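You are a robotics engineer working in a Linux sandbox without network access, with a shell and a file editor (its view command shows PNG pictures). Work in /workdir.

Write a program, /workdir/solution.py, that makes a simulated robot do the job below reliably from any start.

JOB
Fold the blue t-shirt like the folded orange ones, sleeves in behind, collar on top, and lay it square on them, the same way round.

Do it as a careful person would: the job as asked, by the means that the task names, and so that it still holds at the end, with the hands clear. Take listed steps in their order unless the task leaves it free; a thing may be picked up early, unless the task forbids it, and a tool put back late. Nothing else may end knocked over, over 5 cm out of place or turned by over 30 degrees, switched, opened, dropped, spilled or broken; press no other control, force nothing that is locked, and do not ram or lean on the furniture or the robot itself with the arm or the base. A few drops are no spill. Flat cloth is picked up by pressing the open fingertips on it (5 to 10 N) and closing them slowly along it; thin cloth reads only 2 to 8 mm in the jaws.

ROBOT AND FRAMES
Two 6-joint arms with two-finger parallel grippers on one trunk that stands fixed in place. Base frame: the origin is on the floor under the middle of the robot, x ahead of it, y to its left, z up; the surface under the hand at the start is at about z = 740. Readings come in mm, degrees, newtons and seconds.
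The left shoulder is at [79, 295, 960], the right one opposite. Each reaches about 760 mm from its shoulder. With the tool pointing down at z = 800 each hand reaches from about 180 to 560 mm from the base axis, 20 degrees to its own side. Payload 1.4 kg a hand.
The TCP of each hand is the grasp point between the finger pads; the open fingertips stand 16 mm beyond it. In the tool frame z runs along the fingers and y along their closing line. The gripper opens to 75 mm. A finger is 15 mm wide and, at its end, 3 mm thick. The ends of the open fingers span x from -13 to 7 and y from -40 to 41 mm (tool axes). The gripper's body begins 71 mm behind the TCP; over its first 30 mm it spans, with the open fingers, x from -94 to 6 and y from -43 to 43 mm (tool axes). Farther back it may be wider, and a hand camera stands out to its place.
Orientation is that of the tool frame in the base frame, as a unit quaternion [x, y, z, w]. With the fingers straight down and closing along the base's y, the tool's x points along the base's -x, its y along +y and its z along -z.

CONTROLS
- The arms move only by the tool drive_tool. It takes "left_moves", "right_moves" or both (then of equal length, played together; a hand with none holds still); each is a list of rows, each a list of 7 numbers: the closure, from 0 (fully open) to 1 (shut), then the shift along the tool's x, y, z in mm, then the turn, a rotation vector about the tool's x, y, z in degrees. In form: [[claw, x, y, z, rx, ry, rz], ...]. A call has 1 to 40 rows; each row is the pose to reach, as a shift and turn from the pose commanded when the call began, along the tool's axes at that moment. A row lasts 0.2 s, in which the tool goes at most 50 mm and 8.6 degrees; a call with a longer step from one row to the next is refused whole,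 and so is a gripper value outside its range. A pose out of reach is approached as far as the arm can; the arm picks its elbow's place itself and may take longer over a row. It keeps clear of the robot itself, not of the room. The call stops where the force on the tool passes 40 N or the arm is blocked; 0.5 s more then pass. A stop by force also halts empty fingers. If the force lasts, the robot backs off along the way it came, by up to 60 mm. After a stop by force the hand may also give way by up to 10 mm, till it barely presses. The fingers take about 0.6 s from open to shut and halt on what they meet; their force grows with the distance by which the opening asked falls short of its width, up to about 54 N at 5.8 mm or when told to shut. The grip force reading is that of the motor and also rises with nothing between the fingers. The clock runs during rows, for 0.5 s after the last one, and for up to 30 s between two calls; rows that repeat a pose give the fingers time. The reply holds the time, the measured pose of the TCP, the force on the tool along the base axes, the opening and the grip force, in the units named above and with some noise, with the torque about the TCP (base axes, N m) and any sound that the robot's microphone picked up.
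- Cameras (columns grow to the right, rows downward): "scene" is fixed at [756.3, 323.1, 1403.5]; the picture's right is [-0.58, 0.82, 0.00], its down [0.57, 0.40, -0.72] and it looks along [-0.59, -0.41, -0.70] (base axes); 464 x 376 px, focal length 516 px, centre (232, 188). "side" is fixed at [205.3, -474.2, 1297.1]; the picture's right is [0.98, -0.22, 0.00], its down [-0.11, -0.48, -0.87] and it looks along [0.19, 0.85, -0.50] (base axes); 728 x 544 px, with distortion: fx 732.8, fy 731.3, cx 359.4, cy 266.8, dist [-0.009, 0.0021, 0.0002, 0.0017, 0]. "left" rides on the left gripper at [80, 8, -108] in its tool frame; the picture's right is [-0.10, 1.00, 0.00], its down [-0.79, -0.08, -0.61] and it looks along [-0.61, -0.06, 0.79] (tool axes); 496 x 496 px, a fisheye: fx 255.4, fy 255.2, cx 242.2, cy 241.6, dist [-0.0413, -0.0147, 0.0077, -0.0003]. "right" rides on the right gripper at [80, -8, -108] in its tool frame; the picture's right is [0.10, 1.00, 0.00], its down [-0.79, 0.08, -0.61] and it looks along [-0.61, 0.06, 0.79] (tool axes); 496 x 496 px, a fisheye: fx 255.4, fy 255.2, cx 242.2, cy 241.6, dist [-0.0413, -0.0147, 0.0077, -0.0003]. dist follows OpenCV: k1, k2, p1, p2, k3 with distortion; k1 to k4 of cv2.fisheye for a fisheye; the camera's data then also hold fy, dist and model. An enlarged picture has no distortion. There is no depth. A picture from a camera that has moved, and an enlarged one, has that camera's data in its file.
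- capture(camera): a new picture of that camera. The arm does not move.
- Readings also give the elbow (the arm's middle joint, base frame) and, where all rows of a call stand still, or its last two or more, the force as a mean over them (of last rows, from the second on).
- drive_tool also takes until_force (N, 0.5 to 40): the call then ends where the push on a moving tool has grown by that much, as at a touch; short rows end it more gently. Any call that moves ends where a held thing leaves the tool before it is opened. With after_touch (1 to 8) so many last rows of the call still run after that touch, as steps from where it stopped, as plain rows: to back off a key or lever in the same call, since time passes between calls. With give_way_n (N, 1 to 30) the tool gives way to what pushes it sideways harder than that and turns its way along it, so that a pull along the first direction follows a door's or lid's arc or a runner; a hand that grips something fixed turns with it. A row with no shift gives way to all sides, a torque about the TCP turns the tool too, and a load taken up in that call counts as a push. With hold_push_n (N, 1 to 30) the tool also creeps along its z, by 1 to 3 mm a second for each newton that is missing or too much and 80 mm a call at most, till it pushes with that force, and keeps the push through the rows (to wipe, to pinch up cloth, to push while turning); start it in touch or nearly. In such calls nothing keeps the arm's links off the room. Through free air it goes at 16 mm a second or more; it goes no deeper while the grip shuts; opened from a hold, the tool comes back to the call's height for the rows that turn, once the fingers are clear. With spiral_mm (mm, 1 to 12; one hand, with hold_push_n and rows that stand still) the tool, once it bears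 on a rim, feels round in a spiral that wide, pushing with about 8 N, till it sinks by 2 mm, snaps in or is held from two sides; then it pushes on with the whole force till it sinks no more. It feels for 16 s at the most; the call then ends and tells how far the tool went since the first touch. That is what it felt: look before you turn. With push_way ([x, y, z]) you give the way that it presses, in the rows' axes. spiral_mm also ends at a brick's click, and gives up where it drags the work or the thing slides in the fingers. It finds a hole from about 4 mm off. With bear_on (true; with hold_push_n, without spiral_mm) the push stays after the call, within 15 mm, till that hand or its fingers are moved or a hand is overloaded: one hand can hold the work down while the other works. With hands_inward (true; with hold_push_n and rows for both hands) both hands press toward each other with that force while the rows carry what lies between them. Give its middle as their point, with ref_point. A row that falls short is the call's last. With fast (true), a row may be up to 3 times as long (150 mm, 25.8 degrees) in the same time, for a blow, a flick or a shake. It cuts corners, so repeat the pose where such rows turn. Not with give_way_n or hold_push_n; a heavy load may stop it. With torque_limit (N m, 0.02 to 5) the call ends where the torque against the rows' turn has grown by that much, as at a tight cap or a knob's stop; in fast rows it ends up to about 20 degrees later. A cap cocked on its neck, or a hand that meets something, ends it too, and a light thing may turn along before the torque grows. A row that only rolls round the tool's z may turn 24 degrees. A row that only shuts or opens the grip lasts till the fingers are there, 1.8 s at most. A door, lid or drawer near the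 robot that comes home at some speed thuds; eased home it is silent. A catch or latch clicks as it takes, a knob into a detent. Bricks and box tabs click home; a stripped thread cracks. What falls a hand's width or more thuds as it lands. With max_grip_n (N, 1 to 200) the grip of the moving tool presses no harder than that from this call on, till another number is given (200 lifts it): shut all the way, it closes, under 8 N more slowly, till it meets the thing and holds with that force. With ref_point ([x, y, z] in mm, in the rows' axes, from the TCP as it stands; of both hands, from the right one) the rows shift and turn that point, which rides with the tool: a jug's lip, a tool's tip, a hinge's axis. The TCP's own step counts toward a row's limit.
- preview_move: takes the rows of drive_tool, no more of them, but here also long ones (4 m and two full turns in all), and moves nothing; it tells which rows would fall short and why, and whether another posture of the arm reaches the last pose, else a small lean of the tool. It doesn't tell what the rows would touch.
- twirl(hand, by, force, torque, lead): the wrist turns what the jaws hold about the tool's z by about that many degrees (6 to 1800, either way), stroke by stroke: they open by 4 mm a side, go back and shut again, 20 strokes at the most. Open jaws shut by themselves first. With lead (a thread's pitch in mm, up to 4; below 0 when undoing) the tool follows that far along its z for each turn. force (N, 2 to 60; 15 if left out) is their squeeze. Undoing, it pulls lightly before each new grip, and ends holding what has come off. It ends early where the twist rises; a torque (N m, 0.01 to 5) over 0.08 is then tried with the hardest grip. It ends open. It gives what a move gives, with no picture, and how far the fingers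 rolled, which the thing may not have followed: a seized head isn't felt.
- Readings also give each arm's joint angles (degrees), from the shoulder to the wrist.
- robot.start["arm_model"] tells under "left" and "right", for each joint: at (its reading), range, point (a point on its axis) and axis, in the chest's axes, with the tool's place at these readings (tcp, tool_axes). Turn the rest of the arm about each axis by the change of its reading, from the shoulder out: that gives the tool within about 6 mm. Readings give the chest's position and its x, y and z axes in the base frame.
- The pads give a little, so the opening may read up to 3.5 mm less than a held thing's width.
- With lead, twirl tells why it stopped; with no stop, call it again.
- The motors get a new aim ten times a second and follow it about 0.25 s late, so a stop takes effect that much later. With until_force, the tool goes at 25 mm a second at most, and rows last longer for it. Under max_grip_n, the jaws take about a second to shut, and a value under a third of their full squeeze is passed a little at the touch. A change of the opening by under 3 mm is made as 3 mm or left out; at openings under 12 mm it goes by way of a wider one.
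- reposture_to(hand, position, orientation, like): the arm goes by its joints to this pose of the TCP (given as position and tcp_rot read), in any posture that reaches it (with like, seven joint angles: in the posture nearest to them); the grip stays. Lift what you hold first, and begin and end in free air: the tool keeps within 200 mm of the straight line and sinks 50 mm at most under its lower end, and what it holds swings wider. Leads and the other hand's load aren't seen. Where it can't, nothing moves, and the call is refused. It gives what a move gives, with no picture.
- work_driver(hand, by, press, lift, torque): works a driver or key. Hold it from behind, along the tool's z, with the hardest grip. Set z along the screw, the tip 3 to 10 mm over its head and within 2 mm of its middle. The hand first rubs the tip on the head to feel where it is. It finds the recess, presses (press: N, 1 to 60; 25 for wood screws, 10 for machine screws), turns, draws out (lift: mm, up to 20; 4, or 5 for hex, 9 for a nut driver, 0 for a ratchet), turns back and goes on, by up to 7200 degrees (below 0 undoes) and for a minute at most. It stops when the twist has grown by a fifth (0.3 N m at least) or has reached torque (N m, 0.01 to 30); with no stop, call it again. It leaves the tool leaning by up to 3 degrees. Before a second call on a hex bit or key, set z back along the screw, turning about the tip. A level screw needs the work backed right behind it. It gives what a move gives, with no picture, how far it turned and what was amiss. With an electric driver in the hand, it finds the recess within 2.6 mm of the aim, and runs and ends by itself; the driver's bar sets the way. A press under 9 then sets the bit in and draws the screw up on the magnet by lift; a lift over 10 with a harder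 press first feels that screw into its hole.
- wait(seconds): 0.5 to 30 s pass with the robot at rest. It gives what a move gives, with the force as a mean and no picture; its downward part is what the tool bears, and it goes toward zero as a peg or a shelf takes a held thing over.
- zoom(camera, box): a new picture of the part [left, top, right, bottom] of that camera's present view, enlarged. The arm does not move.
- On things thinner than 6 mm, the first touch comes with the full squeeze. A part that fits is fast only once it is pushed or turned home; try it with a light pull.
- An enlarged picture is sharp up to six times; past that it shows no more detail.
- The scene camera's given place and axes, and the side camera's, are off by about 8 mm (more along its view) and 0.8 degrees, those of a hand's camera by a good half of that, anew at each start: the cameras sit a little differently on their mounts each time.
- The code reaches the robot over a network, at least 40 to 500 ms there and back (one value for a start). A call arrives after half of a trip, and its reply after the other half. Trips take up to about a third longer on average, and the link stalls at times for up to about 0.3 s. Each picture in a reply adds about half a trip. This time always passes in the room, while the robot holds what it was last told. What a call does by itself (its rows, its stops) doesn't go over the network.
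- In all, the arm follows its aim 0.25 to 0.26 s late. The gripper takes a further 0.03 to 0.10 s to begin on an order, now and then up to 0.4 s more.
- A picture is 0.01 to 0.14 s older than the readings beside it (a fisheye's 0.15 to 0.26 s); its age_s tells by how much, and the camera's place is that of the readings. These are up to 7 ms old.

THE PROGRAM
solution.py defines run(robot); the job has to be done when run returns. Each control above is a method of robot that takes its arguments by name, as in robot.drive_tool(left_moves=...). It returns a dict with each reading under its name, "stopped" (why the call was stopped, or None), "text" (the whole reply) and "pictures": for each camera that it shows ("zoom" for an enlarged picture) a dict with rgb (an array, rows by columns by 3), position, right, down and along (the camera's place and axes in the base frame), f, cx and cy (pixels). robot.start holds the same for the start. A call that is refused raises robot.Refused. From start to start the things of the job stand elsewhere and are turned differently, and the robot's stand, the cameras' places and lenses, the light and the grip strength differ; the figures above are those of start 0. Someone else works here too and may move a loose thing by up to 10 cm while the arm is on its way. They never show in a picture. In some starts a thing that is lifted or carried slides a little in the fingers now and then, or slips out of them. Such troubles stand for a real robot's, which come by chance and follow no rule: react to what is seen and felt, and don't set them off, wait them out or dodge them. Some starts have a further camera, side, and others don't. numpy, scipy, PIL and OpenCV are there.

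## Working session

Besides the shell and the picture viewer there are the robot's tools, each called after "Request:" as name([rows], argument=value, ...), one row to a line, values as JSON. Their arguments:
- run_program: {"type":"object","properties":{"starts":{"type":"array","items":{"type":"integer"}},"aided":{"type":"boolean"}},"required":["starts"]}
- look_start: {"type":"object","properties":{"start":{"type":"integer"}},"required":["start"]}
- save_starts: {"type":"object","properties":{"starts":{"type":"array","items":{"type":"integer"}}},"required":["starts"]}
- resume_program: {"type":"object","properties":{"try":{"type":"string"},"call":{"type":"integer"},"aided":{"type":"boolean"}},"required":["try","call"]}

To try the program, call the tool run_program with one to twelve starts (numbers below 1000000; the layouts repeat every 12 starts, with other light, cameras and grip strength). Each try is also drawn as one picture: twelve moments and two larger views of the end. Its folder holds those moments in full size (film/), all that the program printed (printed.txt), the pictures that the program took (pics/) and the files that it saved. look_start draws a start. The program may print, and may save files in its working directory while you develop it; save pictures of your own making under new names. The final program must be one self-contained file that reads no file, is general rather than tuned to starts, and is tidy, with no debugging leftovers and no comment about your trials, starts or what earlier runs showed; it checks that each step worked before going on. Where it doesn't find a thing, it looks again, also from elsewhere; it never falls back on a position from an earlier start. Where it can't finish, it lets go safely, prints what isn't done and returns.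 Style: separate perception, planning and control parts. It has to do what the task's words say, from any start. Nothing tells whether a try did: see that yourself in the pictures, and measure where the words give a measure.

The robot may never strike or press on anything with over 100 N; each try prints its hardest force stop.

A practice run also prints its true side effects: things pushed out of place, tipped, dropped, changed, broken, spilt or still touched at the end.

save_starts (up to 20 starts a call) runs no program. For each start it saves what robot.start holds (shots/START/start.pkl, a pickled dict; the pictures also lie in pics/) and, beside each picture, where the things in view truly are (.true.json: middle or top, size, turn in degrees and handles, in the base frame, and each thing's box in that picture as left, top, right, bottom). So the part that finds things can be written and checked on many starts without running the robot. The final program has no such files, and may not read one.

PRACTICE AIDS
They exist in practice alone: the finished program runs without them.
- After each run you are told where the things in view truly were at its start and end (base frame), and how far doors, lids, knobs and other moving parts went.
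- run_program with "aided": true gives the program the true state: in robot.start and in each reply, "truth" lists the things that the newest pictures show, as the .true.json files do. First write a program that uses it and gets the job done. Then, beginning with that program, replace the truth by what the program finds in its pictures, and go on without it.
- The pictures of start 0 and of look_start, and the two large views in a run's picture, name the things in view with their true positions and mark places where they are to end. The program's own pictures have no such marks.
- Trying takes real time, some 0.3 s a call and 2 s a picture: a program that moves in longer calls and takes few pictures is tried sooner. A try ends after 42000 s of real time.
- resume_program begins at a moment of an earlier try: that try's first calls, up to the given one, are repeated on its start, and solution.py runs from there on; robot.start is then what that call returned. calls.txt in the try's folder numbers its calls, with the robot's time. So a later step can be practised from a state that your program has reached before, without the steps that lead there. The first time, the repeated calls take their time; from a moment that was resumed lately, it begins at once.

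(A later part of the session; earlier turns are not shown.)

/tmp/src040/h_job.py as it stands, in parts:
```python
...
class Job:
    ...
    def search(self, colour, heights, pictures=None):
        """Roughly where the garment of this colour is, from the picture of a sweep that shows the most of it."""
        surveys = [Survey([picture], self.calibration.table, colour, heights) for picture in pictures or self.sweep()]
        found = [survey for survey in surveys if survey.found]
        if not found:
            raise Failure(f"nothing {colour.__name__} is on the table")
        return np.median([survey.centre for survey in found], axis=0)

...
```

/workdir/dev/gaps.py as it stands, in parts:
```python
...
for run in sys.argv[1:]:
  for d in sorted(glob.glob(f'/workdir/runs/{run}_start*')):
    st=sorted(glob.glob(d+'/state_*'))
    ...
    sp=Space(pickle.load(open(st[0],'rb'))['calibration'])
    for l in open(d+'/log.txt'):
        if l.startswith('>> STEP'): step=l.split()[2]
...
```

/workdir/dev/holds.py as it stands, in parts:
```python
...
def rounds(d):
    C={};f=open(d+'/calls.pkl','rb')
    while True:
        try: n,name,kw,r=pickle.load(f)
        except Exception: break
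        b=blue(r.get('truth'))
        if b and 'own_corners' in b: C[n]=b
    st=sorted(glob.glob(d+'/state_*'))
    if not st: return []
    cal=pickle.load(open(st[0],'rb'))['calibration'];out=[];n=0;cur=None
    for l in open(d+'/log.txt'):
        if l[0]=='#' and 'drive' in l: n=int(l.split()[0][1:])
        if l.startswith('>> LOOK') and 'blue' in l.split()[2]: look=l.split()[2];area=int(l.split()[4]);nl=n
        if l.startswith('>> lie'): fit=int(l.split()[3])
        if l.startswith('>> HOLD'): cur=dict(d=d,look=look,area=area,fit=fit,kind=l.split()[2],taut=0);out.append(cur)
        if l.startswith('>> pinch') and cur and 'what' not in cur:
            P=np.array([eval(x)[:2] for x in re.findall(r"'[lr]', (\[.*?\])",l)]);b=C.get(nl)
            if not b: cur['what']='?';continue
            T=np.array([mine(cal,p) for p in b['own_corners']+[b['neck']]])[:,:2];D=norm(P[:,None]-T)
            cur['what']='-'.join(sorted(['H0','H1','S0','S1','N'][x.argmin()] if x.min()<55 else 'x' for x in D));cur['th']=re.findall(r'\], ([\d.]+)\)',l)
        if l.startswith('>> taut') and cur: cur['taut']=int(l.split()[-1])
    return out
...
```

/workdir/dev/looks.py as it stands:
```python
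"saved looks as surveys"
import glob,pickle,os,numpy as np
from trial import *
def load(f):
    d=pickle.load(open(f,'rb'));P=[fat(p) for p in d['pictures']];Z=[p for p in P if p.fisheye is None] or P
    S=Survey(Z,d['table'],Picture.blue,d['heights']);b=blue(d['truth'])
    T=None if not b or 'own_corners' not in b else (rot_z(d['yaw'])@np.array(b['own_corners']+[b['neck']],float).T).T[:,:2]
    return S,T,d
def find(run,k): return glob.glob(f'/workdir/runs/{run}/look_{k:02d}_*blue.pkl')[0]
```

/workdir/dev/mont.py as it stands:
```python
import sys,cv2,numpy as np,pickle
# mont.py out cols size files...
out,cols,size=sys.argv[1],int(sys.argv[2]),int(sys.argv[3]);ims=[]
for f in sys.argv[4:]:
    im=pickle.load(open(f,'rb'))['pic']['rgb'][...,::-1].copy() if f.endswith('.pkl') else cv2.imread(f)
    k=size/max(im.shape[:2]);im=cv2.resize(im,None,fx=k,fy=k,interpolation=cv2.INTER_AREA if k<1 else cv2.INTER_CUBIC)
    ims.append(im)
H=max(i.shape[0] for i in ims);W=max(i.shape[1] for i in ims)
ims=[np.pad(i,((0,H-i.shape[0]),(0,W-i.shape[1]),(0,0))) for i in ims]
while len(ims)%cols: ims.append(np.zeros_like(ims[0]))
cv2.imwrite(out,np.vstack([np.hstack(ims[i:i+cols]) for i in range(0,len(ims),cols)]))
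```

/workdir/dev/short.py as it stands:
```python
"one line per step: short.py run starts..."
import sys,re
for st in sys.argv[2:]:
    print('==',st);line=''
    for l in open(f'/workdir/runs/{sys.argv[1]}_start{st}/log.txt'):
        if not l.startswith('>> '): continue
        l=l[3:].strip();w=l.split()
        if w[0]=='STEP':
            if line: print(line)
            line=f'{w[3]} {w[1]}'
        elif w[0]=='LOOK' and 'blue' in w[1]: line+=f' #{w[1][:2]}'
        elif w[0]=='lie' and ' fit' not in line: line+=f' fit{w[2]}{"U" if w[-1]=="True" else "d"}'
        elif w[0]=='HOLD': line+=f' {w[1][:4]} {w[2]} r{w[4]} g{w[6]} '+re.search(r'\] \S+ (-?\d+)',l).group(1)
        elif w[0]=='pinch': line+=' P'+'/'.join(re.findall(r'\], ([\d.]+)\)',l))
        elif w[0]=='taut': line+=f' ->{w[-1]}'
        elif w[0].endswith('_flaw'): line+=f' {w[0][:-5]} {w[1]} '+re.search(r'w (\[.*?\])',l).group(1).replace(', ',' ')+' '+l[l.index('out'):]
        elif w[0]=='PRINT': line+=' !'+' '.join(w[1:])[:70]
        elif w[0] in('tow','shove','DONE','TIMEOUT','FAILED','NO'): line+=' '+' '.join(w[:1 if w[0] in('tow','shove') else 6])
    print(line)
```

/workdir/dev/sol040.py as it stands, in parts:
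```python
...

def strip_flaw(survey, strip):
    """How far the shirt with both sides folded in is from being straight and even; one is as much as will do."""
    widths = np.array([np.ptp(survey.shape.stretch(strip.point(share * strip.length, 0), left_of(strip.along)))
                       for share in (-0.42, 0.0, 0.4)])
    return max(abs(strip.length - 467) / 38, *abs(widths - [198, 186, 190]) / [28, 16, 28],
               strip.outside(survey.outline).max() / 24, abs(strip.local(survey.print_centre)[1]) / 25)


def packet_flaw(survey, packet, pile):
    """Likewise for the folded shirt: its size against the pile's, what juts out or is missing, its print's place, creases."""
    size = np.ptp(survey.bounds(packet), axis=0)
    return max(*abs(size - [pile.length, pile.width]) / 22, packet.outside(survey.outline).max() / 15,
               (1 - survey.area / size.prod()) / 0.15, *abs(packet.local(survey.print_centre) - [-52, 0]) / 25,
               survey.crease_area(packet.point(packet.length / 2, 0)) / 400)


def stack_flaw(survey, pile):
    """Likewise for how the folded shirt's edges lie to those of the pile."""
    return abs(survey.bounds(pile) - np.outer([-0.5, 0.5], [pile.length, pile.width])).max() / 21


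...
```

View /tmp/m.png

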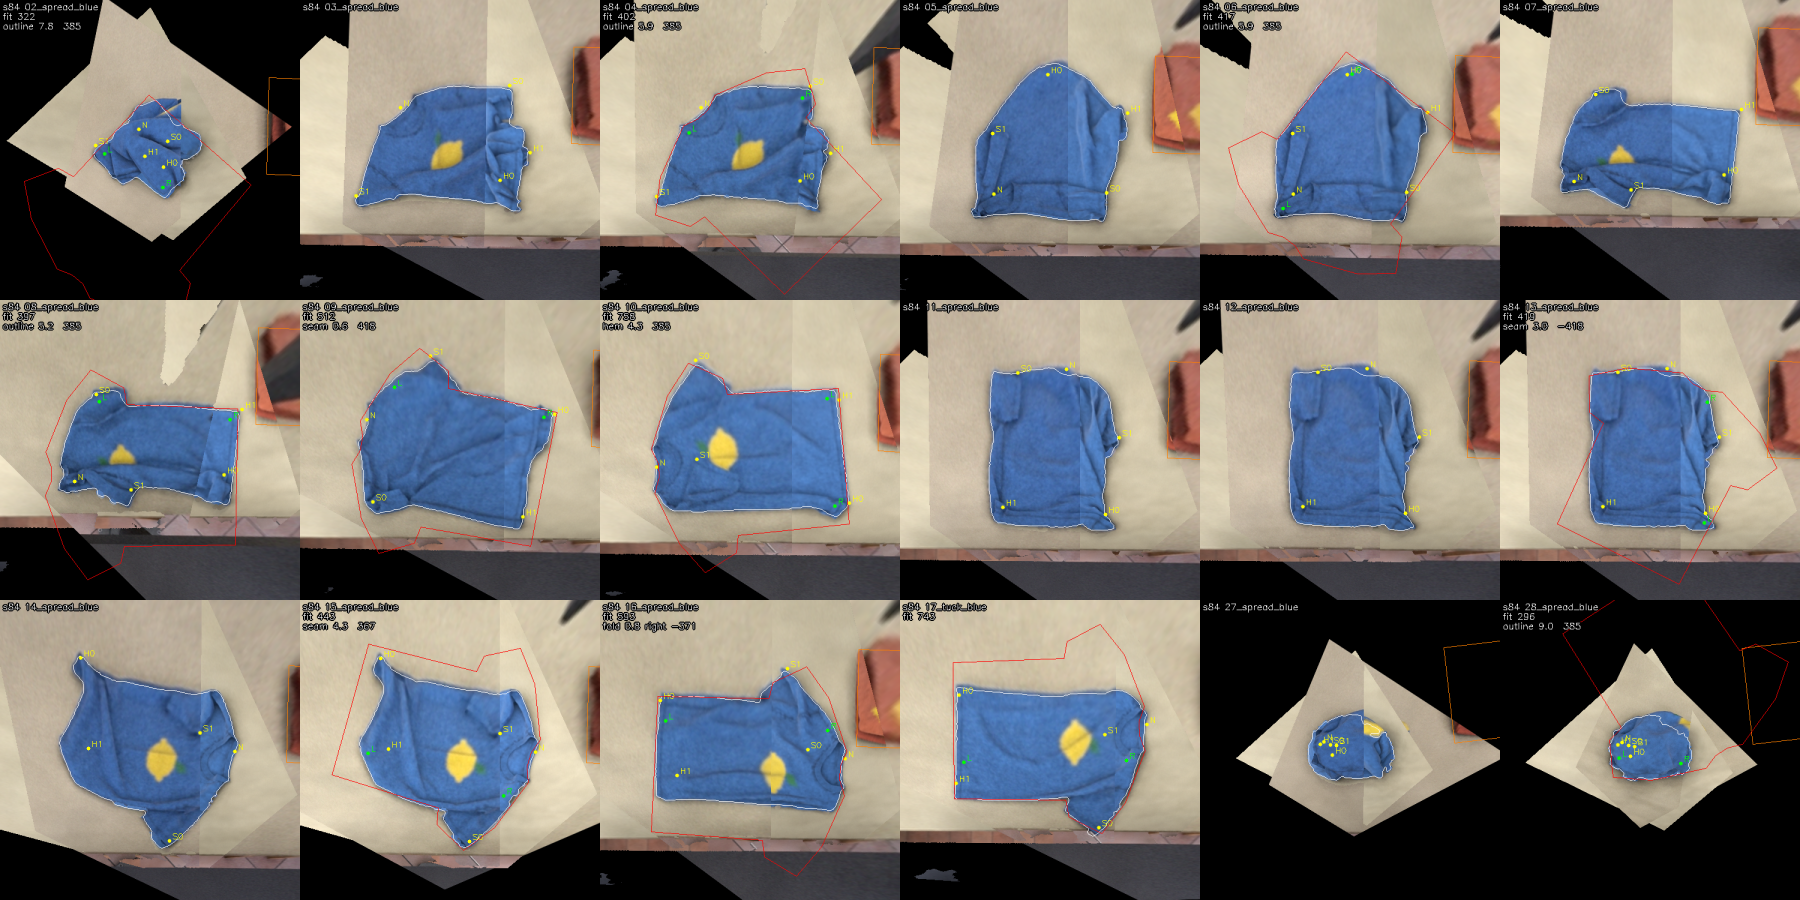

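```bash
cd /workdir; cat > dev/endg.py <<'E'
"end game table: endg.py runs"
import sys,re,glob
for run in sys.argv[1:]:
  for d in sorted(glob.glob(f'/workdir/runs/{run}_start*')):
    step='';out=[];last=None;ls=None
    for l in open(d+'/log.txt'):
        if not l.startswith('>> '): continue
        l=l[3:].strip();w=l.split()
        if w[0]=='STEP':
            if ls: out.append(ls);ls=None
            step=w[1]
        elif w[0]=='frame': L=w[-2]
        elif w[0]=='PRINT' and w[1]=='flaws': fl=' '.join(w[-2:])
        elif w[0] in('strip_flaw','packet_flaw'):
            t=f"{w[1]} {L} "+re.search(r'w (\[.*?\])',l).group(1).replace(', ',' ')
            if w[0]=='strip_flaw':
                if last=='strip': out.append(' tow '+t)
                else: out.append(f'\n{d[-11:].replace("_start","_")} f1 {fl} STRIP '+t+' p'+re.search(r'print \[.*?, (.*?)\]',l).group(1))
                last='strip'
            elif step=='inspect' or last!='packet': out.append((' FINAL ' if step=='inspect' else ' PACK ')+t+' c'+w[-1]);last='packet' if step!='inspect' else 'final'
        elif w[0]=='stack_flaw': out.append(' sq '+w[1])
        elif w[0]=='HOLD': last=None
        elif w[0]=='pinch' and step in('halve','stack','inspect'): out.append(' P'+'/'.join(re.findall(r'\], ([\d.]+)\)',l)))
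        elif w[0]=='lay' : ls=' t'+re.search(r'toes \[(.*?)\]',l).group(1).replace(' ','')+' s'+re.search(r'skews \[(.*?)\]',l).group(1).replace(' ','')
    print(''.join(out),end='')
print()
E
python3 dev/endg.py 038 040
```

```text
038_73 f1 108 104 STRIP 0.4 L464 [195 189 183 183 190] p-10 P6.0/7.2 t28,20 s-5,15 PACK 0.73 L235 [192 197 201 215 215] c0 P6.4/8.4 t7,20 s19,6 FINAL 0.95 L246 [196 201 221 234 219] c0 sq 0.81
038_74 f1 80 108 STRIP 0.77 L468 [200 189 179 179 187] p1 P1.9 tow 0.77 L468 [194 183 175 180 182] P4.6 tow 1.68 L462 [151 182 176 179 183]
038_74 f1 89 102 STRIP 0.9 L467 [204 186 174 172 174] p-4 P3.4 tow 1.46 L470 [157 172 171 172 175]
038_75 f1 96 94 STRIP 1.22 L459 [215 199 184 173 177] p-8
038_75 f1 88 106 STRIP 1.62 L460 [198 185 160 172 185] p-11
038_75 f1 82 99 STRIP 1.11 L463 [209 177 169 169 175] p-3
038_78 f1 118 106 STRIP 0.43 L468 [194 190 185 187 192] p11 P8.4/9.6 t24,22 s0,5 PACK 0.84 L241 [199 199 202 209 209] c0 P4.3/7.1 t5,7 s16,14 FINAL 0.8 L247 [191 199 212 225 221] c156 sq 0.76
038_79 f1 108 109 STRIP 0.85 L466 [219 199 195 191 193] p-19 P18.0/7.2 t20,19 s15,15 tow 1.04 L447 [227 198 188 192 196]
038_79 f1 112 94 STRIP 0.62 L456 [197 185 176 176 184] p-15 P3.0/5.4 t20,18 s15,20 PACK 5.78 L235 [166 208 230 215 210] c2312
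038_79 f1 96 92 STRIP 0.75 L466 [212 203 193 191 194] p-19 P1.8 t22,21 s5,10 tow 0.71 L466 [208 202 190 190 194] P2.4 t23,21 s5,10 tow 0.79 L471 [206 197 191 188 191] P2.4 t20,21 s15,10 tow 0.8 L469 [205 200 191 191 191] P6.0/4.2 t21,21 s10,10 PACK 3.55 L239 [190 203 218 189 120] c1419
038_80 f1 81 87 STRIP 0.46 L465 [204 195 186 194 202] p-4 P2.2 tow 3.39 L437 [103 175 185 197 202]
038_81 f1 105 99 STRIP 0.49 L468 [207 195 189 191 191] p5 P6.6/6.7 t24,24 s0,0 PACK 0.81 L242 [194 196 199 207 210] c0 P7.0/5.0 t1,11 s20,10 FINAL 0.82 L227 [190 204 217 228 220] c0 sq 0.6
038_82 f1 100 107 STRIP 0.49 L454 [211 199 192 183 190] p8 P4.8/3.4 t23,24 s5,0 PACK 1.94 L236 [179 212 240 265 176] c775
038_82 f1 100 90 STRIP 0.52 L460 [207 189 178 192 196] p9 P7.9/8.4 t24,24 s0,0 PACK 0.66 L235 [194 205 214 220 221] c0 P7.4/5.3 t7,16 s20,11 FINAL 0.72 L236 [188 205 209 219 212] c0 sq 0.47
040_84 f1 97 87 STRIP 0.83 L475 [211 204 194 199 198] p-21 P6.2/8.0 t24,24 s0,0 PACK 0.73 L244 [216 224 227 229 182] c81 P6.0/6.0 t0,0 s16,14 FINAL 1.35 L247 [207 215 237 242 221] c481
040_85 f1 100 107 STRIP 0.49 L463 [202 184 181 179 187] p-8 P0.0/2.7 t18,20 s20,15 tow 0.81 L450 [203 176 173 181 188] P3.4 tow 0.56 L459 [200 182 177 179 184] P3.4 tow 0.5 L460 [194 179 179 182 188] P2.0 tow 0.5 L461 [194 181 178 180 183] P7.5/6.5 t24,24 s0,0 PACK 1.07 L247 [189 184 189 199 209] c0 P7.5/6.1 t8,13 s15,10 FINAL 0.68 L234 [190 195 208 218 218] c0 sq 0.39
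040_87 f1 116 102 STRIP 0.47 L464 [207 191 189 196 199] p0 P7.6/6.1 t24,22 s0,5 PACK 0.92 L235 [200 210 217 233 202] c0 P6.1/8.0 t0,7 s26,14 FINAL 0.85 L228 [201 215 224 235 208] c0 sq 0.5
040_90 f1 123 112 STRIP 0.42 L468 [200 187 184 185 194] p11 P14.4/5.6 t18,19 s20,15 PACK 2.31 L239 [183 222 242 220 227] c925
040_90 f1 121 106 STRIP 0.81 L466 [217 201 199 192 195] p4 P5.6/5.2 t20,32 s15,-10 PACK 0.56 L231 [207 221 223 227 218] c69 P6.8/6.0 t0,0 s22,18 FINAL 1.41 L237 [205 212 224 244 232] c225
040_91 f1 109 96 STRIP 0.69 L465 [212 194 187 181 195] p3 P5.6/5.9 t18,32 s20,-10 PACK 1.37 L234 [192 203 205 231 238] c6
040_91 f1 100 96 STRIP 1.5 L463 [226 184 162 182 188] p5
040_91 f1 100 96 STRIP 1.0 L459 [212 187 170 175 170] p0 P3.4 tow 1.25 L462 [214 179 166 175 177]
040_93 f1 103 110 STRIP 0.84 L465 [199 190 187 184 182] p-21 P7.4/5.5 t28,28 s-5,-5 PACK 1.15 L231 [185 184 192 199 187] c0 P8.3/6.7 t6,11 s18,12 FINAL 0.9 L234 [190 199 212 225 208] c0 sq 0.98
040_94 f1 113 99 STRIP 0.53 L461 [198 188 185 180 184] p-13 P7.0/13.6 t28,32 s-5,-10 PACK 0.91 L231 [192 197 201 210 215] c0 P6.6/5.9 t7,17 s18,8 FINAL 0.73 L229 [188 200 213 220 222] c0 sq 0.96
040_95 f1 113 96 STRIP 0.35 L470 [202 195 187 184 194] p-1 P5.5/7.2 t28,32 s-5,-10 PACK 0.66 L227 [187 200 213 216 219] c0 P6.5/5.3 t9,21 s19,6 FINAL 1.29 L229 [192 204 227 244 225] c62
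```

```bash
cd /workdir; python3 dev/mont.py /tmp/m.png 7 270 $(ls runs/040_start92/top_*blue.png | head -28); python3 dev/short.py 040 92 | cut -c1-110
```

```text
== 92
28 spread #02 #03 fit304d outl 8.3 r6 g-0.0 162 P3.5/10.5 ->208
52 spread #04 fit-24U outl 6.0 r0 g-0.0 248 P3.9/0.0 !spread: a pinch came up empty
62 spread #05 fit108U outl 6.2 r0 g-0.0 236 P3.9/3.1 ->446
86 spread #06 fit360U hem 4.1 r0 g-0.0 289 P4.7/5.1 ->384
106 spread #07 fit376d outl 5.8 r2 g-0.0 335 P6.2/5.5 ->504
128 spread #08 fit372d outl 5.7 r1 g0.0 200 P5.1/4.7 ->205
144 spread #09 fit362d seam 2.4 r0 g-1.0 360 P4.3/5.1 ->427
162 spread #10 #11 #12 fit809U seam 1.5 r1 g1.0 397 P3.9/4.3 ->443
192 spread #13 fit932U hem 4.0 r10 g0.0 284 P5.1/3.5 ->294
208 spread #14 fit473d outl 5.7 r8 g0.0 293 P5.9/3.5 ->304
224 spread #15 fit276U outl 6.4 r1 g-0.0 256 P8.6/3.5 ->297
242 spread #16 fit405d outl 6.1 r4 g-0.0 290 P5.9/7.4 ->290
258 spread #17 fit393d outl 5.1 r0 g-0.0 273 P3.5/4.7 ->315
276 spread #18 fit403d outl 5.7 r6 g0.0 195 P5.1/5.9 ->180
292 spread #19 fit292U outl 5.8 r0 g0.0 311 P5.5/5.9 ->380
310 spread #20 fit-79U outl 4.7 r0 g-0.0 352 P3.5/3.9 ->423
328 spread #21 fit341d outl 6.1 r3 g-0.0 307 P3.9/7.0 ->411
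348 spread #22 fit382U outl 5.2 r0 g-0.0 318 P4.3/8.2 ->301
364 spread #23 fit329U outl 5.2 r1 g-0.0 298 P4.3/5.1 ->305
380 spread #24 fit361d outl 5.3 r0 g-0.0 266 P5.1/9.0 ->281
396 spread #25 fit447U outl 6.2 r0 g0.0 316 P6.2/9.0 ->367
414 spread #26 fit-105U NO HOLD
420 fetch P6.2
428 spread #27 fit130U outl 7.1 r3 g0.0 316 P6.2/4.7 ->322
444 spread #28 fit92U outl 6.2 r2 g-0.0 219 P7.4/6.2 ->221
460 spread #29 fit-46U outl 5.7 r1 g-0.0 166 P4.3/2.7 ->233
478 spread #30 fit318d outl 4.9 r0 g-0.0 323 P2.7/3.9 ->393
496 spread #31 fit28U outl 5.9 r0 g0.0 382 P3.5/4.7 ->486
516 spread #32 fit329U outl 6.0 r2 g-0.0 322 P2.7/5.1 ->363
534 spread #33 fit397d outl 4.5 r0 g-0.0 332 P3.9/7.0 ->386
552 spread #34 fit193U outl 5.9 r3 g0.0 368 P3.9/6.2 ->420
570 spread #35 fit439d outl 5.0 r9 g0.0 416 P4.7/6.2 ->469
588 spread #36 fit477d hem 3.7 r5 g-0.0 312 P4.7/5.1 ->423
608 spread #37 fit281d outl 5.8 r0 g-0.0 332 P3.5/6.6 ->456 TIMEOUT
```

View /tmp/m.png

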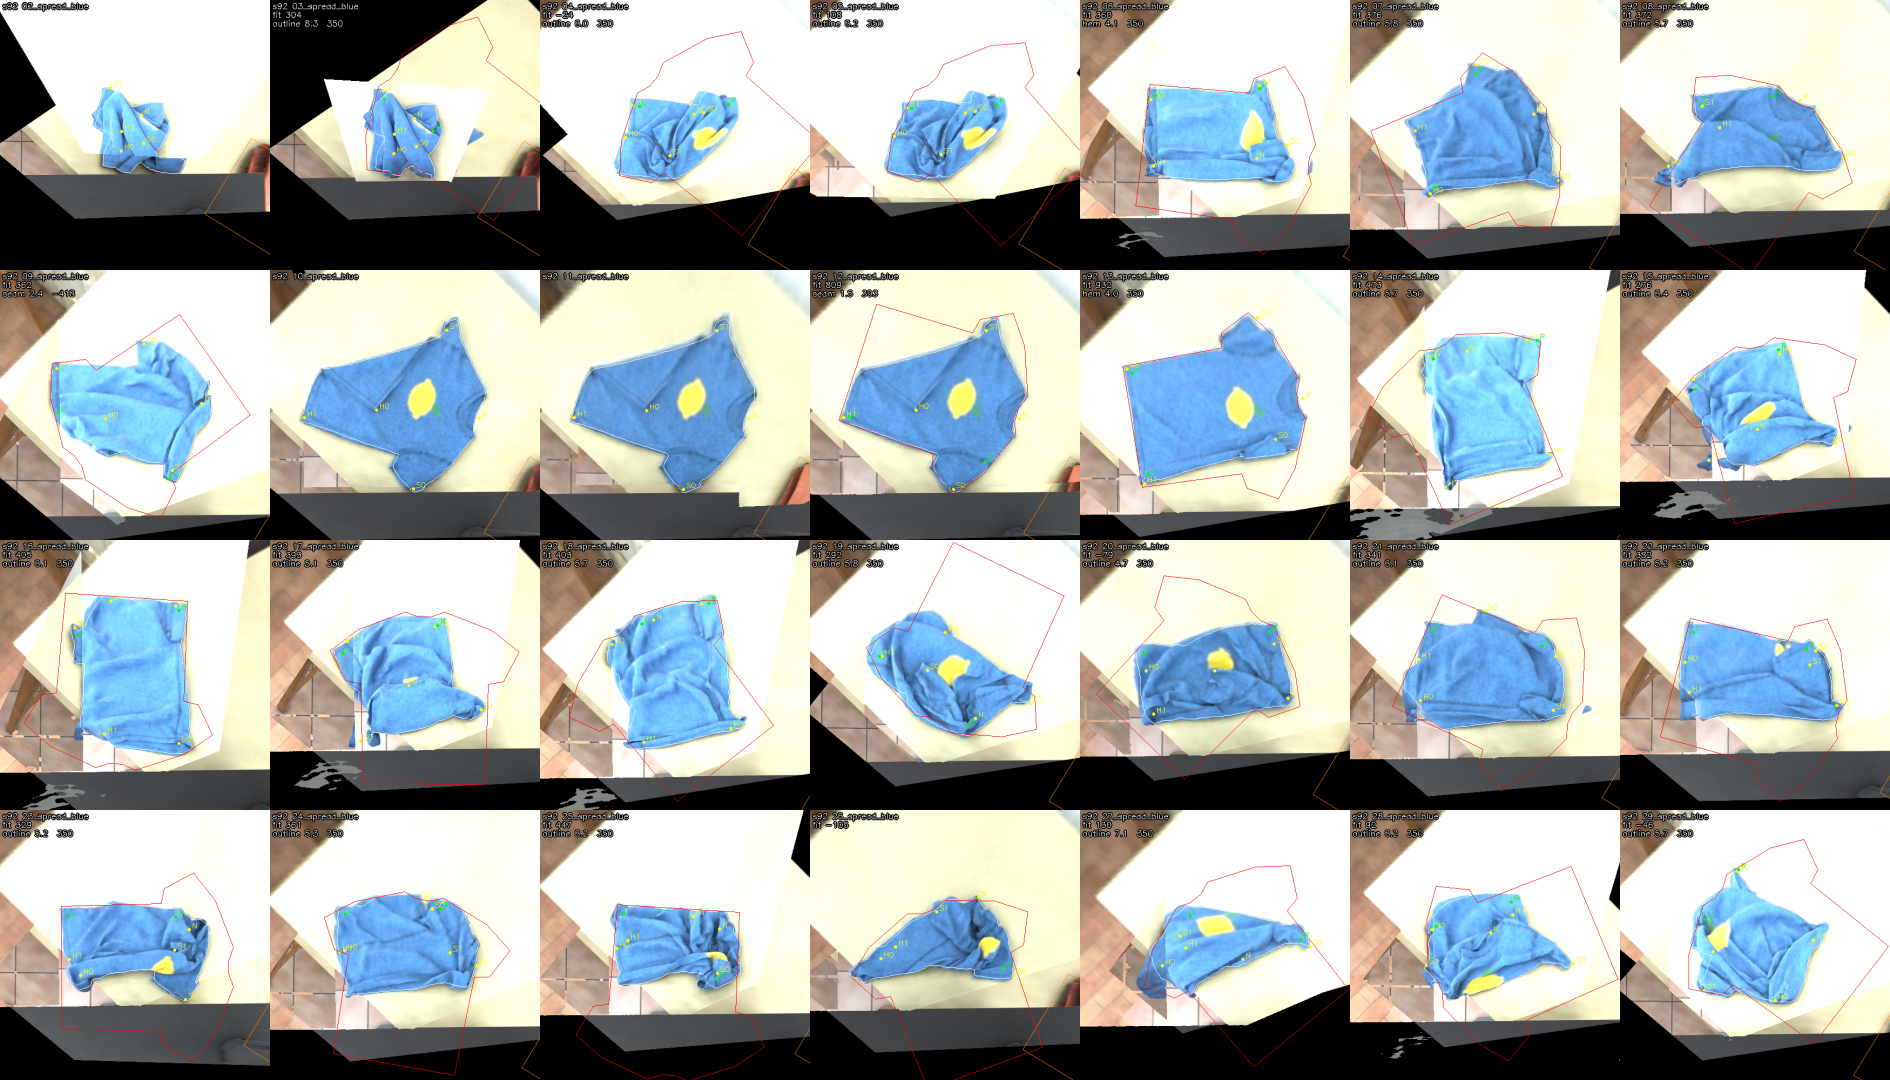

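```bash
cd /workdir; grep '^>> HOLD' runs/040_start92/log.txt | sed -n '8,10p' | cut -c1-260;  grep '^>> HOLD' runs/040_start89/log.txt | cut -c1-200 | head -14; cat dev/geo.py | head -50; cat dev/chain.py; cat dev/fake.py
```

```text
>> HOLD seam 1.5 rank 1 up 1.0 [0.  4.5] gap 397 slack True lay [340, -240] 10.0 393 0.7 None | first [('fold', 0.1), ('seam', 1.5), ('seam', 1.6), ('seam', 1.9), ('seam', 1.9)]
>> HOLD hem 4.0 rank 10 up 0.0 [0.  4.5] gap 284 slack True lay [320, -200] 10.0 350 8.2 None | first [('fold', 0.1), ('seam', 2.2), ('seam', 2.3), ('seam', 2.5), ('seam', 2.6)]
>> HOLD outline 5.7 rank 8 up 0.0 [0.  4.5] gap 293 slack True lay [320, -200] 5.0 350 6.3 None | first [('seam', 2.9), ('seam', 2.9), ('seam', 3.4), ('seam', 3.4), ('outline', 4.8)]
>> HOLD outline 7.5 rank 0 up 0.0 [4.5 0. ] gap 176 slack True lay [320, 260] -10.0 350 7.4 None | first [('outline', 7.5), ('outline', 7.6), ('outline', 7.6), ('outline', 7.9), ('outline', 7.9)]
>> HOLD outline 4.1 rank 0 up -0.0 [4.5 0. ] gap 432 slack True lay [340, 320] -10.0 310 7.9 None | first [('outline', 4.1), ('outline', 5.2), ('seam', 5.6), ('seam', 5.6), ('seam', 5.6)]
>> HOLD hem 3.9 rank 0 up -0.0 [4.5 0. ] gap 292 slack True lay [320, 260] -10.0 310 12.3 None | first [('hem', 3.9), ('outline', 4.4), ('outline', 5.5), ('outline', 6.3), ('outline', 6.4)]
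>> HOLD outline 6.0 rank 3 up 0.0 [4.5 0. ] gap 302 slack True lay [320, 260] -10.0 350 7.4 None | first [('seam', 3.8), ('seam', 4.1), ('outline', 5.4), ('outline', 6.0), ('outline', 6.0)]
>> HOLD hem 4.7 rank 0 up -0.0 [4.5 0. ] gap 368 slack True lay [320, 260] -10.0 350 8.2 None | first [('hem', 4.7), ('outline', 5.7), ('outline', 5.8), ('outline', 7.6), ('outline', 8.2)]
>> HOLD outline 5.5 rank 0 up -0.3 [4.5 0. ] gap 261 slack True lay [320, 260] -10.0 350 7.4 None | first [('outline', 5.5), ('outline', 6.0), ('outline', 6.1), ('outline', 6.2), ('outline', 6.7)]
>> HOLD seam 0.6 rank 0 up -1.0 [4.5 0. ] gap 383 slack True lay [340, 240] -10.0 393 0.6 None | first [('seam', 0.6), ('seam', 0.6), ('seam', 1.2), ('seam', 2.2), ('seam', 2.2)]
>> HOLD seam 1.6 rank 1 up -1.0 [4.5 0. ] gap 394 slack True lay [540, 340] -15.0 -418 0.0 None | first [('fold', 0.1), ('seam', 1.6), ('seam', 1.7), ('seam', 1.8), ('seam', 1.9)]
>> HOLD seam 2.8 rank 2 up -1.0 [4.5 0. ] gap 391 slack True lay [340, 240] -10.0 382 0.6 None | first [('fold', 0.3), ('seam', 2.7), ('seam', 2.8), ('seam', 3.0), ('seam', 3.0)]
>> HOLD outline 6.6 rank 12 up -0.0 [4.5 0. ] gap 445 slack True lay [320, 300] -5.0 310 8.2 None | first [('fold', 0.1), ('seam', 2.8), ('seam', 2.9), ('seam', 3.0), ('seam', 3.1)]
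"geometry of layouts: reach of both arms on the table"
import sys;sys.path.insert(0,'/workdir/dev')
from looks import *
import trial;trial.said=lambda *a:0
ST={4:'032_start40/state_032_spread',5:'032_start41/state_028_spread',8:'018_start32/state_028_spread'}
def planner(state):
    d=pickle.load(open(f'/workdir/runs/{state}.pkl','rb'));sp=Space(d['calibration'],replace(d['pile'],length=244,width=215));return Planner(sp,sp.pile),d
class Map:
    def __init__(s,P,k=.5):
        s.k=k;g=Grid((-150,-800),(850,800),1/k);pts=g.points.reshape(-1,2);im=np.full((len(pts),3),255,np.uint8);on=P.table.outside(pts)<0;im[on]=(215,230,235)
        for c,h in zip((0,2),HANDS):
            r=P.reach(h,0);o=outward(h,pts);im[(r.cost(pts,o)<.8)&on,c]-=50;im[(r.cost(pts,o+90,o-90)<.8)&on,c]-=50
        im[(pts[:,0]<163)&(abs(pts[:,1])<437)]=150
        s.im=im.reshape(*g.shape,3).transpose(1,0,2)[::-1,::-1].copy()
        for x in range(0,801,100): s.poly([(x,-800),(x,800)],(200,200,200));s.text((x,790),x)
        for y in range(-800,801,100): s.poly([(-150,y),(850,y)],(200,200,200));s.text((-140,y),y)
        s.box(P.space.pile,(0,128,255))
    def Q(s,p): p=np.asarray(p,float)[...,:2];return np.round(np.stack([800-p[...,1],850-p[...,0]],-1)*s.k).astype(np.int32)
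    def poly(s,p,c,w=1): cv2.polylines(s.im,[s.Q(p)],True,c,w)
    def text(s,p,t,c=(0,0,0)): cv2.putText(s.im,str(t),tuple(s.Q(p).tolist()),0,.4,c,1)
    def box(s,b,c,w=2): s.poly(b.corners(),c,w);s.poly([b.centre,b.point(b.length/2,0)],c,w)
if __name__=='__main__':
    I=[]
    for n,st in ST.items():
        P,d=planner(st);m=Map(P,.42);h=P.home;m.poly([h.span.place(x) for x in HANDS],(255,0,0),2);m.text(d['whereabouts'],'heap');print(n,rect(P.table),h,rect(P.space.pile),P.stacking_cost(P.space.pile));m.box(P.berth,(0,0,255),1);I.append(m.im)
    cv2.imwrite('/tmp/m.png',np.hstack(I))
"planned chain per layout: chain.py layouts..."
from geo import *
ST.update({n%12:sorted(glob.glob(f'/workdir/runs/033_start{n}/state_*'))[0][14:-4] for n in(60,61,62,63,64,66,67,69,70,71)})
def pp(P): return ' '.join(str(f0(P[h][[0,1,3,4,5]])) for h in HANDS)
def one(n):
    out=[];P,d=planner(ST[n]);t=time.time();S=P.clearing(None)
    if S: P.space.pile=S[-1].goal;P=Planner(P.space,P.pile_home)
    B=P.berth;sp=P.space
    out.append(f'== {n} pile {rect(sp.pile)} cost {P.stacking_cost(sp.pile).item():.1f} berth {rect(B)} {P.stacking_cost(B).item():.1f} ({time.time()-t:.0f}s)')
    for collar in HANDS:
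        for trail in(1,-1):
            lay=P.lay(Hold('fold',0,None,None,1.,346.,np.zeros(2)),425.,trail,collar);mid,up=lay.span.moved(trail*(TOP_FOLD-GRIP)).middle,lay.span.angle+90*SIDE[collar]
            c,poses=across_pinch(sp,Span(mid,up,120.));line=f'  {collar[0]} {trail:2} lay {f0(lay.span.middle)} {lay.span.angle:.0f} {lay.travel:.0f} c{lay.cost:.1f} M1 {c:.1f}'
            if poses and (trail==-1 or n in(4,5,8)) and os.environ.get("FULL"):
                H=Span.held_by(poses);L=P.packet_lay(H,205.);line+=f' {pp(poses)} s{f0(H.skews)}\n       packet {f0(L.span.middle)} {L.span.angle:.0f} {L.travel:.0f} c{L.cost:.1f} toes {f0(L.span.toes)} start {pp(L.span.moved(L.travel).poses(sp,HALF_HANG+30))}'
                S2=Space(sp.calibration,B);c,D=across_pinch(S2,replace(L.span.moved(-5),gap=122.),True)
                if D:
                    H=Span.held_by(D);H=replace(H,toes=stacking_toes(H,20),middle=B.point(-80,0),angle=B.angle,floor=41,gap=132.)
                    line+=f'\n       D {c:.1f} {pp(D)} s{f0(H.skews)} start {pp(H.moved(210).poses(S2,220))} end {pp(H.poses(S2,15))}'
            out.append(line+(" "+pp(poses) if poses and not os.environ.get("FULL") else ""))
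    return '\n'.join(out)
if __name__=='__main__':
    from multiprocessing import Pool
    with Pool(2) as p:
        for x in p.imap(one,map(int,sys.argv[1:])): print(x)
"""kinematic stand-in to catch errors before a slow run"""
from kit import *
def frame_joints(h,p,R):
    yaw,lean,tilt=Rotation.from_matrix(R@TOOL_DOWN).as_euler("ZXY",degrees=True);return joints_for(h,np.r_[p+16*R[:,2],yaw,-tilt,lean])
class Fake:
    class Refused(Exception):pass
    def __init__(s,st,aim=None):
        s.start=pickle.load(open(f'/workdir/shots/{st}/start.pkl','rb'));s.st=st;s.t=0;s.verbose=True
        s.truth=pickle.load(open(f'/workdir/dev/cal_{st}.pkl','rb'))[2];s.start['truth']=s.truth
        s.p={h:(np.array(s.start[h+'_position']),Rotation.from_quat(s.start[h+'_tcp_rot']).as_matrix()) for h in HANDS}
        if aim:
            a=pickle.load(open(f'/workdir/runs/{aim}.pkl','rb'));s.p=dict(a) if isinstance(a,dict) else dict(zip(HANDS,a));s.start.update(s.reply())
    def reply(s):
        r={'stopped':None,'text':'','time_s':round(s.t,1),'truth':s.truth}
        for h in HANDS:
            r[h+'_position']=s.p[h][0].tolist();r[h+'_tcp_rot']=Rotation.from_matrix(s.p[h][1]).as_quat();r[h+'_force']=[0,0,0];r[h+'_grip_width']=5.
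            r[h+'_joint angles']=np.insert(frame_joints(h,*s.p[h]),2,0)
        return r
    def drive_tool(s,fast=False,**kw):
        for h in HANDS:
            if h+'_moves' not in kw: continue
            p0,R0=s.p[h];assert len(kw[h+'_moves'])<=40
            for row in kw[h+'_moves']:
                p,R=p0+R0@row[1:4],R0@rot_vector(row[4:]);k=3 if fast else 1
                assert 0<=row[0]<=1 and norm(p-s.p[h][0])<=50*k and norm(turn_between(s.p[h][1],R))<=8.6*k,(norm(p-s.p[h][0]),norm(turn_between(s.p[h][1],R)))
                s.p[h]=p,R
            n=len(kw[h+'_moves'])
        s.t+=n*.2+.8;return s.reply()
    def wait(s,seconds): s.t+=seconds;return s.reply()
    def capture(s,camera): return {'pictures':{camera:s.start['pictures'][camera]},'truth':s.truth}
    def zoom(s,camera,box): return {'pictures':{'zoom':s.start['pictures'][camera]},'truth':s.truth}
    def preview_move(s,**kw):
        Q={}
        for h in HANDS:
            p0,R0=s.p[h];Q[h]=np.array([frame_joints(h,p0+R0@row[1:4],R0@rot_vector(row[4:])) for row in kw[h+'_moves']])
        m=[joint_margins(Q[h]) for h in HANDS];B=[arm_balls(h,Q[h]) for h in HANDS];b=[body_gap(h,x) for h,x in zip(HANDS,B)];g=arms_gap(*B)
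        if s.verbose: print('preview',len(g),'joint',[int(v.min()) for v in m],'body',[int(v.min()) for v in b],'arms',int(g.min()),'at',g.argmin(),'roll',[int(abs(Q[h][:,5]).max()) for h in HANDS])
        return {'text':'every row is in reach'}
```

```bash
cd /workdir; python3 dev/mont.py /tmp/m.png 8 240 $(ls runs/040_start86/top_*blue.png | head -32); python3 dev/short.py 040 86 | cut -c1-90
```

```text
== 86
28 spread #02 fit294d outl 7.6 r0 g0.0 173 P4.7/7.9 ->397
52 spread #03 fit448U outl 4.3 r0 g0.0 424 P4.0/4.0 ->488
70 spread #04 fit606d hem 3.8 r0 g-0.0 294 P4.0/6.1 ->284
86 spread #05 fit377U seam 1.5 r0 g1.0 314 P5.8/7.2 ->321 NO ROOM point 9/13 R3 -21.8
102 spread #06 fit445U outl 5.6 r1 g0.0 374 P5.4/6.1 ->490
122 spread #07 fit398d outl 6.0 r1 g-0.0 301 P4.7/5.4 ->336
140 spread #08 fit467U hem 4.4 r1 g-0.0 267 P3.2/6.1 ->265
156 spread #09 fit395d seam 1.5 r0 g-1.0 313 P4.3/5.0 ->330
174 spread #10 fit585U outl 6.8 r19 g-0.0 403 P4.0/3.6 ->464
192 spread #11 fit295U outl 4.0 r0 g-0.0 406 P4.3/4.3 ->421
208 spread #12 fit446d outl 4.1 r0 g-0.0 369 P6.8/4.3 ->428
226 spread #13 fit320U outl 4.1 r0 g-0.0 359 P6.1/5.0 ->415
244 spread #14 fit21U outl 3.6 r0 g-0.0 316 P5.0/7.2 ->435
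264 spread #15 fit231d outl 6.7 r0 g-0.0 273 P4.7/4.7 ->441
286 spread #16 fit215d outl 3.6 r0 g0.0 286 P4.7/4.7 ->408
306 spread #17 fit165d outl 7.8 r0 g0.0 280 P5.0/12.2 ->281
322 spread #18 fit159d outl 6.3 r0 g-0.0 221 P5.0/5.0 ->316
342 spread #19 fit466d hem 6.1 r7 g0.0 231 P6.1/6.8 ->215
358 spread #20 fit210U outl 5.8 r0 g0.0 244 P7.6/4.3 ->299
376 spread #21 fit417d seam 3.6 r0 g1.0 282 P3.6/3.2 ->381
398 spread #22 fit382U outl 5.3 r8 g-0.0 338 P4.7/4.0 ->340
414 spread #23 fit648U hem 4.3 r4 g-0.0 279 P5.4/4.0 ->260
430 spread #24 fit494d outl 5.2 r5 g0.0 326 P5.0/5.4 ->367
448 spread #25 fit342U hem 4.4 r0 g-0.0 272 P6.8/4.3 ->260
464 spread #26 fit365d hem 5.5 r5 g-0.0 279 P16.6/5.0 !spread: a pinch came up empty TIMEO
```

View /tmp/m.png

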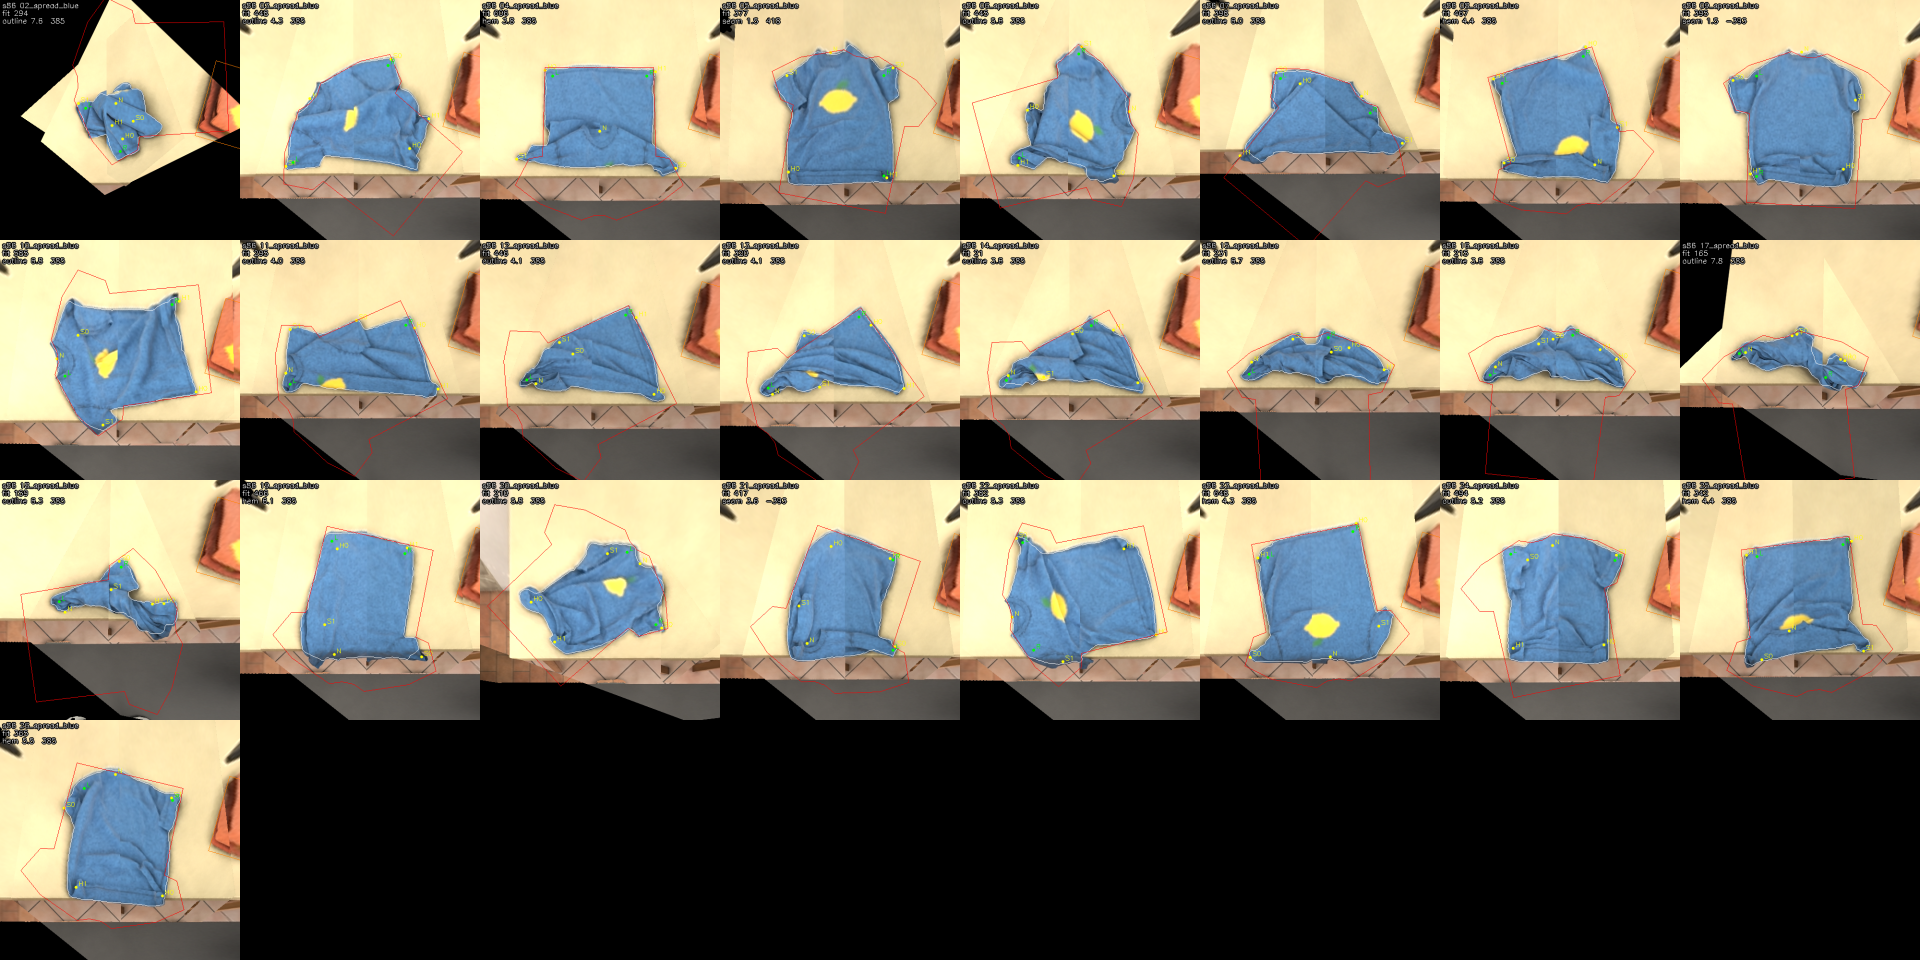

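```bash
cd /workdir/dev; cat > seqs.py <<'E'
from holds import *
for run in sys.argv[1:]:
    for d in sorted(glob.glob(f'/workdir/runs/{run}_start*')):
        print(d[-2:],' '.join(f"{a['look'][:2]}:"+({'outline':'','hem':'h','seam':'=','fold':'#'}.get(a['kind'],a['kind'][0])+a.get('what','').replace('-','')*(a['kind'] in('outline','hem')))+f"/{a['taut']//10}" for a in rounds(d)))
E
python3 seqs.py 040
```

```text
84 02:H0S1/39 04:S0x/31 06:H0N/37 08:H1S0/37 09:=/44 10:hH0H1/26 13:=/35 15:=/41 16:#/0 28:H0x/14 31:S0x/26 32:H0S0/28 35:S0x/35 38:H1S0/26 41:H0S0/47 44:S0S1/46 47:H0S0/52 48:S0S1/46 51:H0S0/52 52:S0S1/49 55:H0S0/52 57:S0S1/47
85 02:H0S1/16 03:S0x/42 04:S0S1/47 05:hH0H1/27 06:=/35 07:=/34 08:#/39 09:=/34 10:#/40 11:=/34 12:=/37 13:=/35 14:=/38 15:#/41
86 02:H0S1/39 03:S0S1/48 04:hH0H1/28 05:=/32 06:H1S1/49 07:S0x/33 08:hH0H1/26 09:=/33 10:H1x/46 11:H0N/42 12:H1N/42 13:H0N/41 14:Nx/43 15:NS0/44 16:Nx/40 17:Nx/28 18:NS0/31 19:hH0H1/21 20:NS0/29 21:=/38 22:S0x/34 23:hH0H1/26 24:S1x/36 25:hH0H1/26 26:hS1x/0
87 03:H0S1/38 04:S0x/31 05:hH0H1/28 06:=/38 07:S1x/30 08:hH0H1/29 09:=/37 10:#/38 11:#/40 12:=/37 13:#/0
88 
89 10:H0S1/40 11:S0S1/49 12:hH0H1/30 13:H1x/42 14:hH0S1/38 15:H1S0/32 16:=/44 17:=/41 18:=/44 19:H0S0/49
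90 02:H0S1/38 03:S1x/33 04:H0H1/23 05:=/35 06:H0S1/27 07:S0S1/39 08:H0H1/30 09:=/35 10:hH0H1/26 11:=/36 12:#/43 13:#/0 14:#/0 15:#/0 16:=/41 17:=/46 18:#/0 19:#/0 20:#/0 21:#/0 24:xx/23 25:H0x/20 26:H0H1/22 27:xx/14 28:H1x/40 29:hH0H1/25 30:=/40 31:#/0 32:#/0 33:#/0
91 02:H0S1/40 03:S0S1/50 04:hH0H1/28 05:=/31 06:S0S1/36 07:hH0H1/27 08:=/38 09:=/37 12:#/0 13:#/0 14:#/0 15:#/0 18:H0H1/19 19:xx/19 20:H0x/39 21:=/40 22:#/44 24:H1x/0 26:H1x/39 27:H0S1/38 28:=/40 29:#/43 30:#/44 31:#/44 32:=/42 33:#/0 34:=/41
92 03:S1x/20 04:H1x/0 05:H1x/44 06:hH0S1/38 07:H0S0/50 08:S1x/20 09:=/42 12:=/44 13:hH0H1/29 14:S0S1/30 15:H0H1/29 16:S0S1/29 17:H0H1/31 18:NS1/18 19:H1N/38 20:H0S1/42 21:Nx/41 22:S0x/30 23:Nx/30 24:S0x/28 25:S0x/36 27:S0x/32 28:H0H1/22 29:S0x/23 30:H1S0/39 31:S0S1/48 32:H0x/36 33:H1S0/38 34:H0x/42 35:H1N/46 36:hS1x/42 37:H0S0/45
93 02:H0S1/34 03:NS0/27 04:hH0H1/30 05:=/34 06:S0S1/41 07:hH0H1/33 08:H1S0/34 09:=/33 10:=/41 11:#/0
94 02:H0S1/40 03:S0S1/50 04:hH0H1/30 05:=/41 06:#/0
95 02:H0S1/39 03:S0S1/45 04:hH0H1/28 05:=/30 06:S0S1/43 07:H0S0/55 08:S0S1/46 09:H0S0/54 10:S0S1/45 11:H0S0/0 12:H0S0/0 13:H0S0/52 14:H1S0/44 15:H0S0/54 16:H1S0/45 17:H0S0/53 18:H1S0/46 19:H0S0/55 20:S0S1/45 21:H0S0/54 22:H1S0/38 23:H0S0/53 24:H1S0/35 25:H0x/43 26:H0S1/32 27:=/42 28:#/0
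```

```bash
cd /workdir; python3 dev/mont.py /tmp/m.png 8 240 runs/040_start84/top_{32,34,36,38,40,42,44,46}_*blue.png $(ls runs/040_start95/top_*blue.png | head -16)
```

```text
(no output)
```

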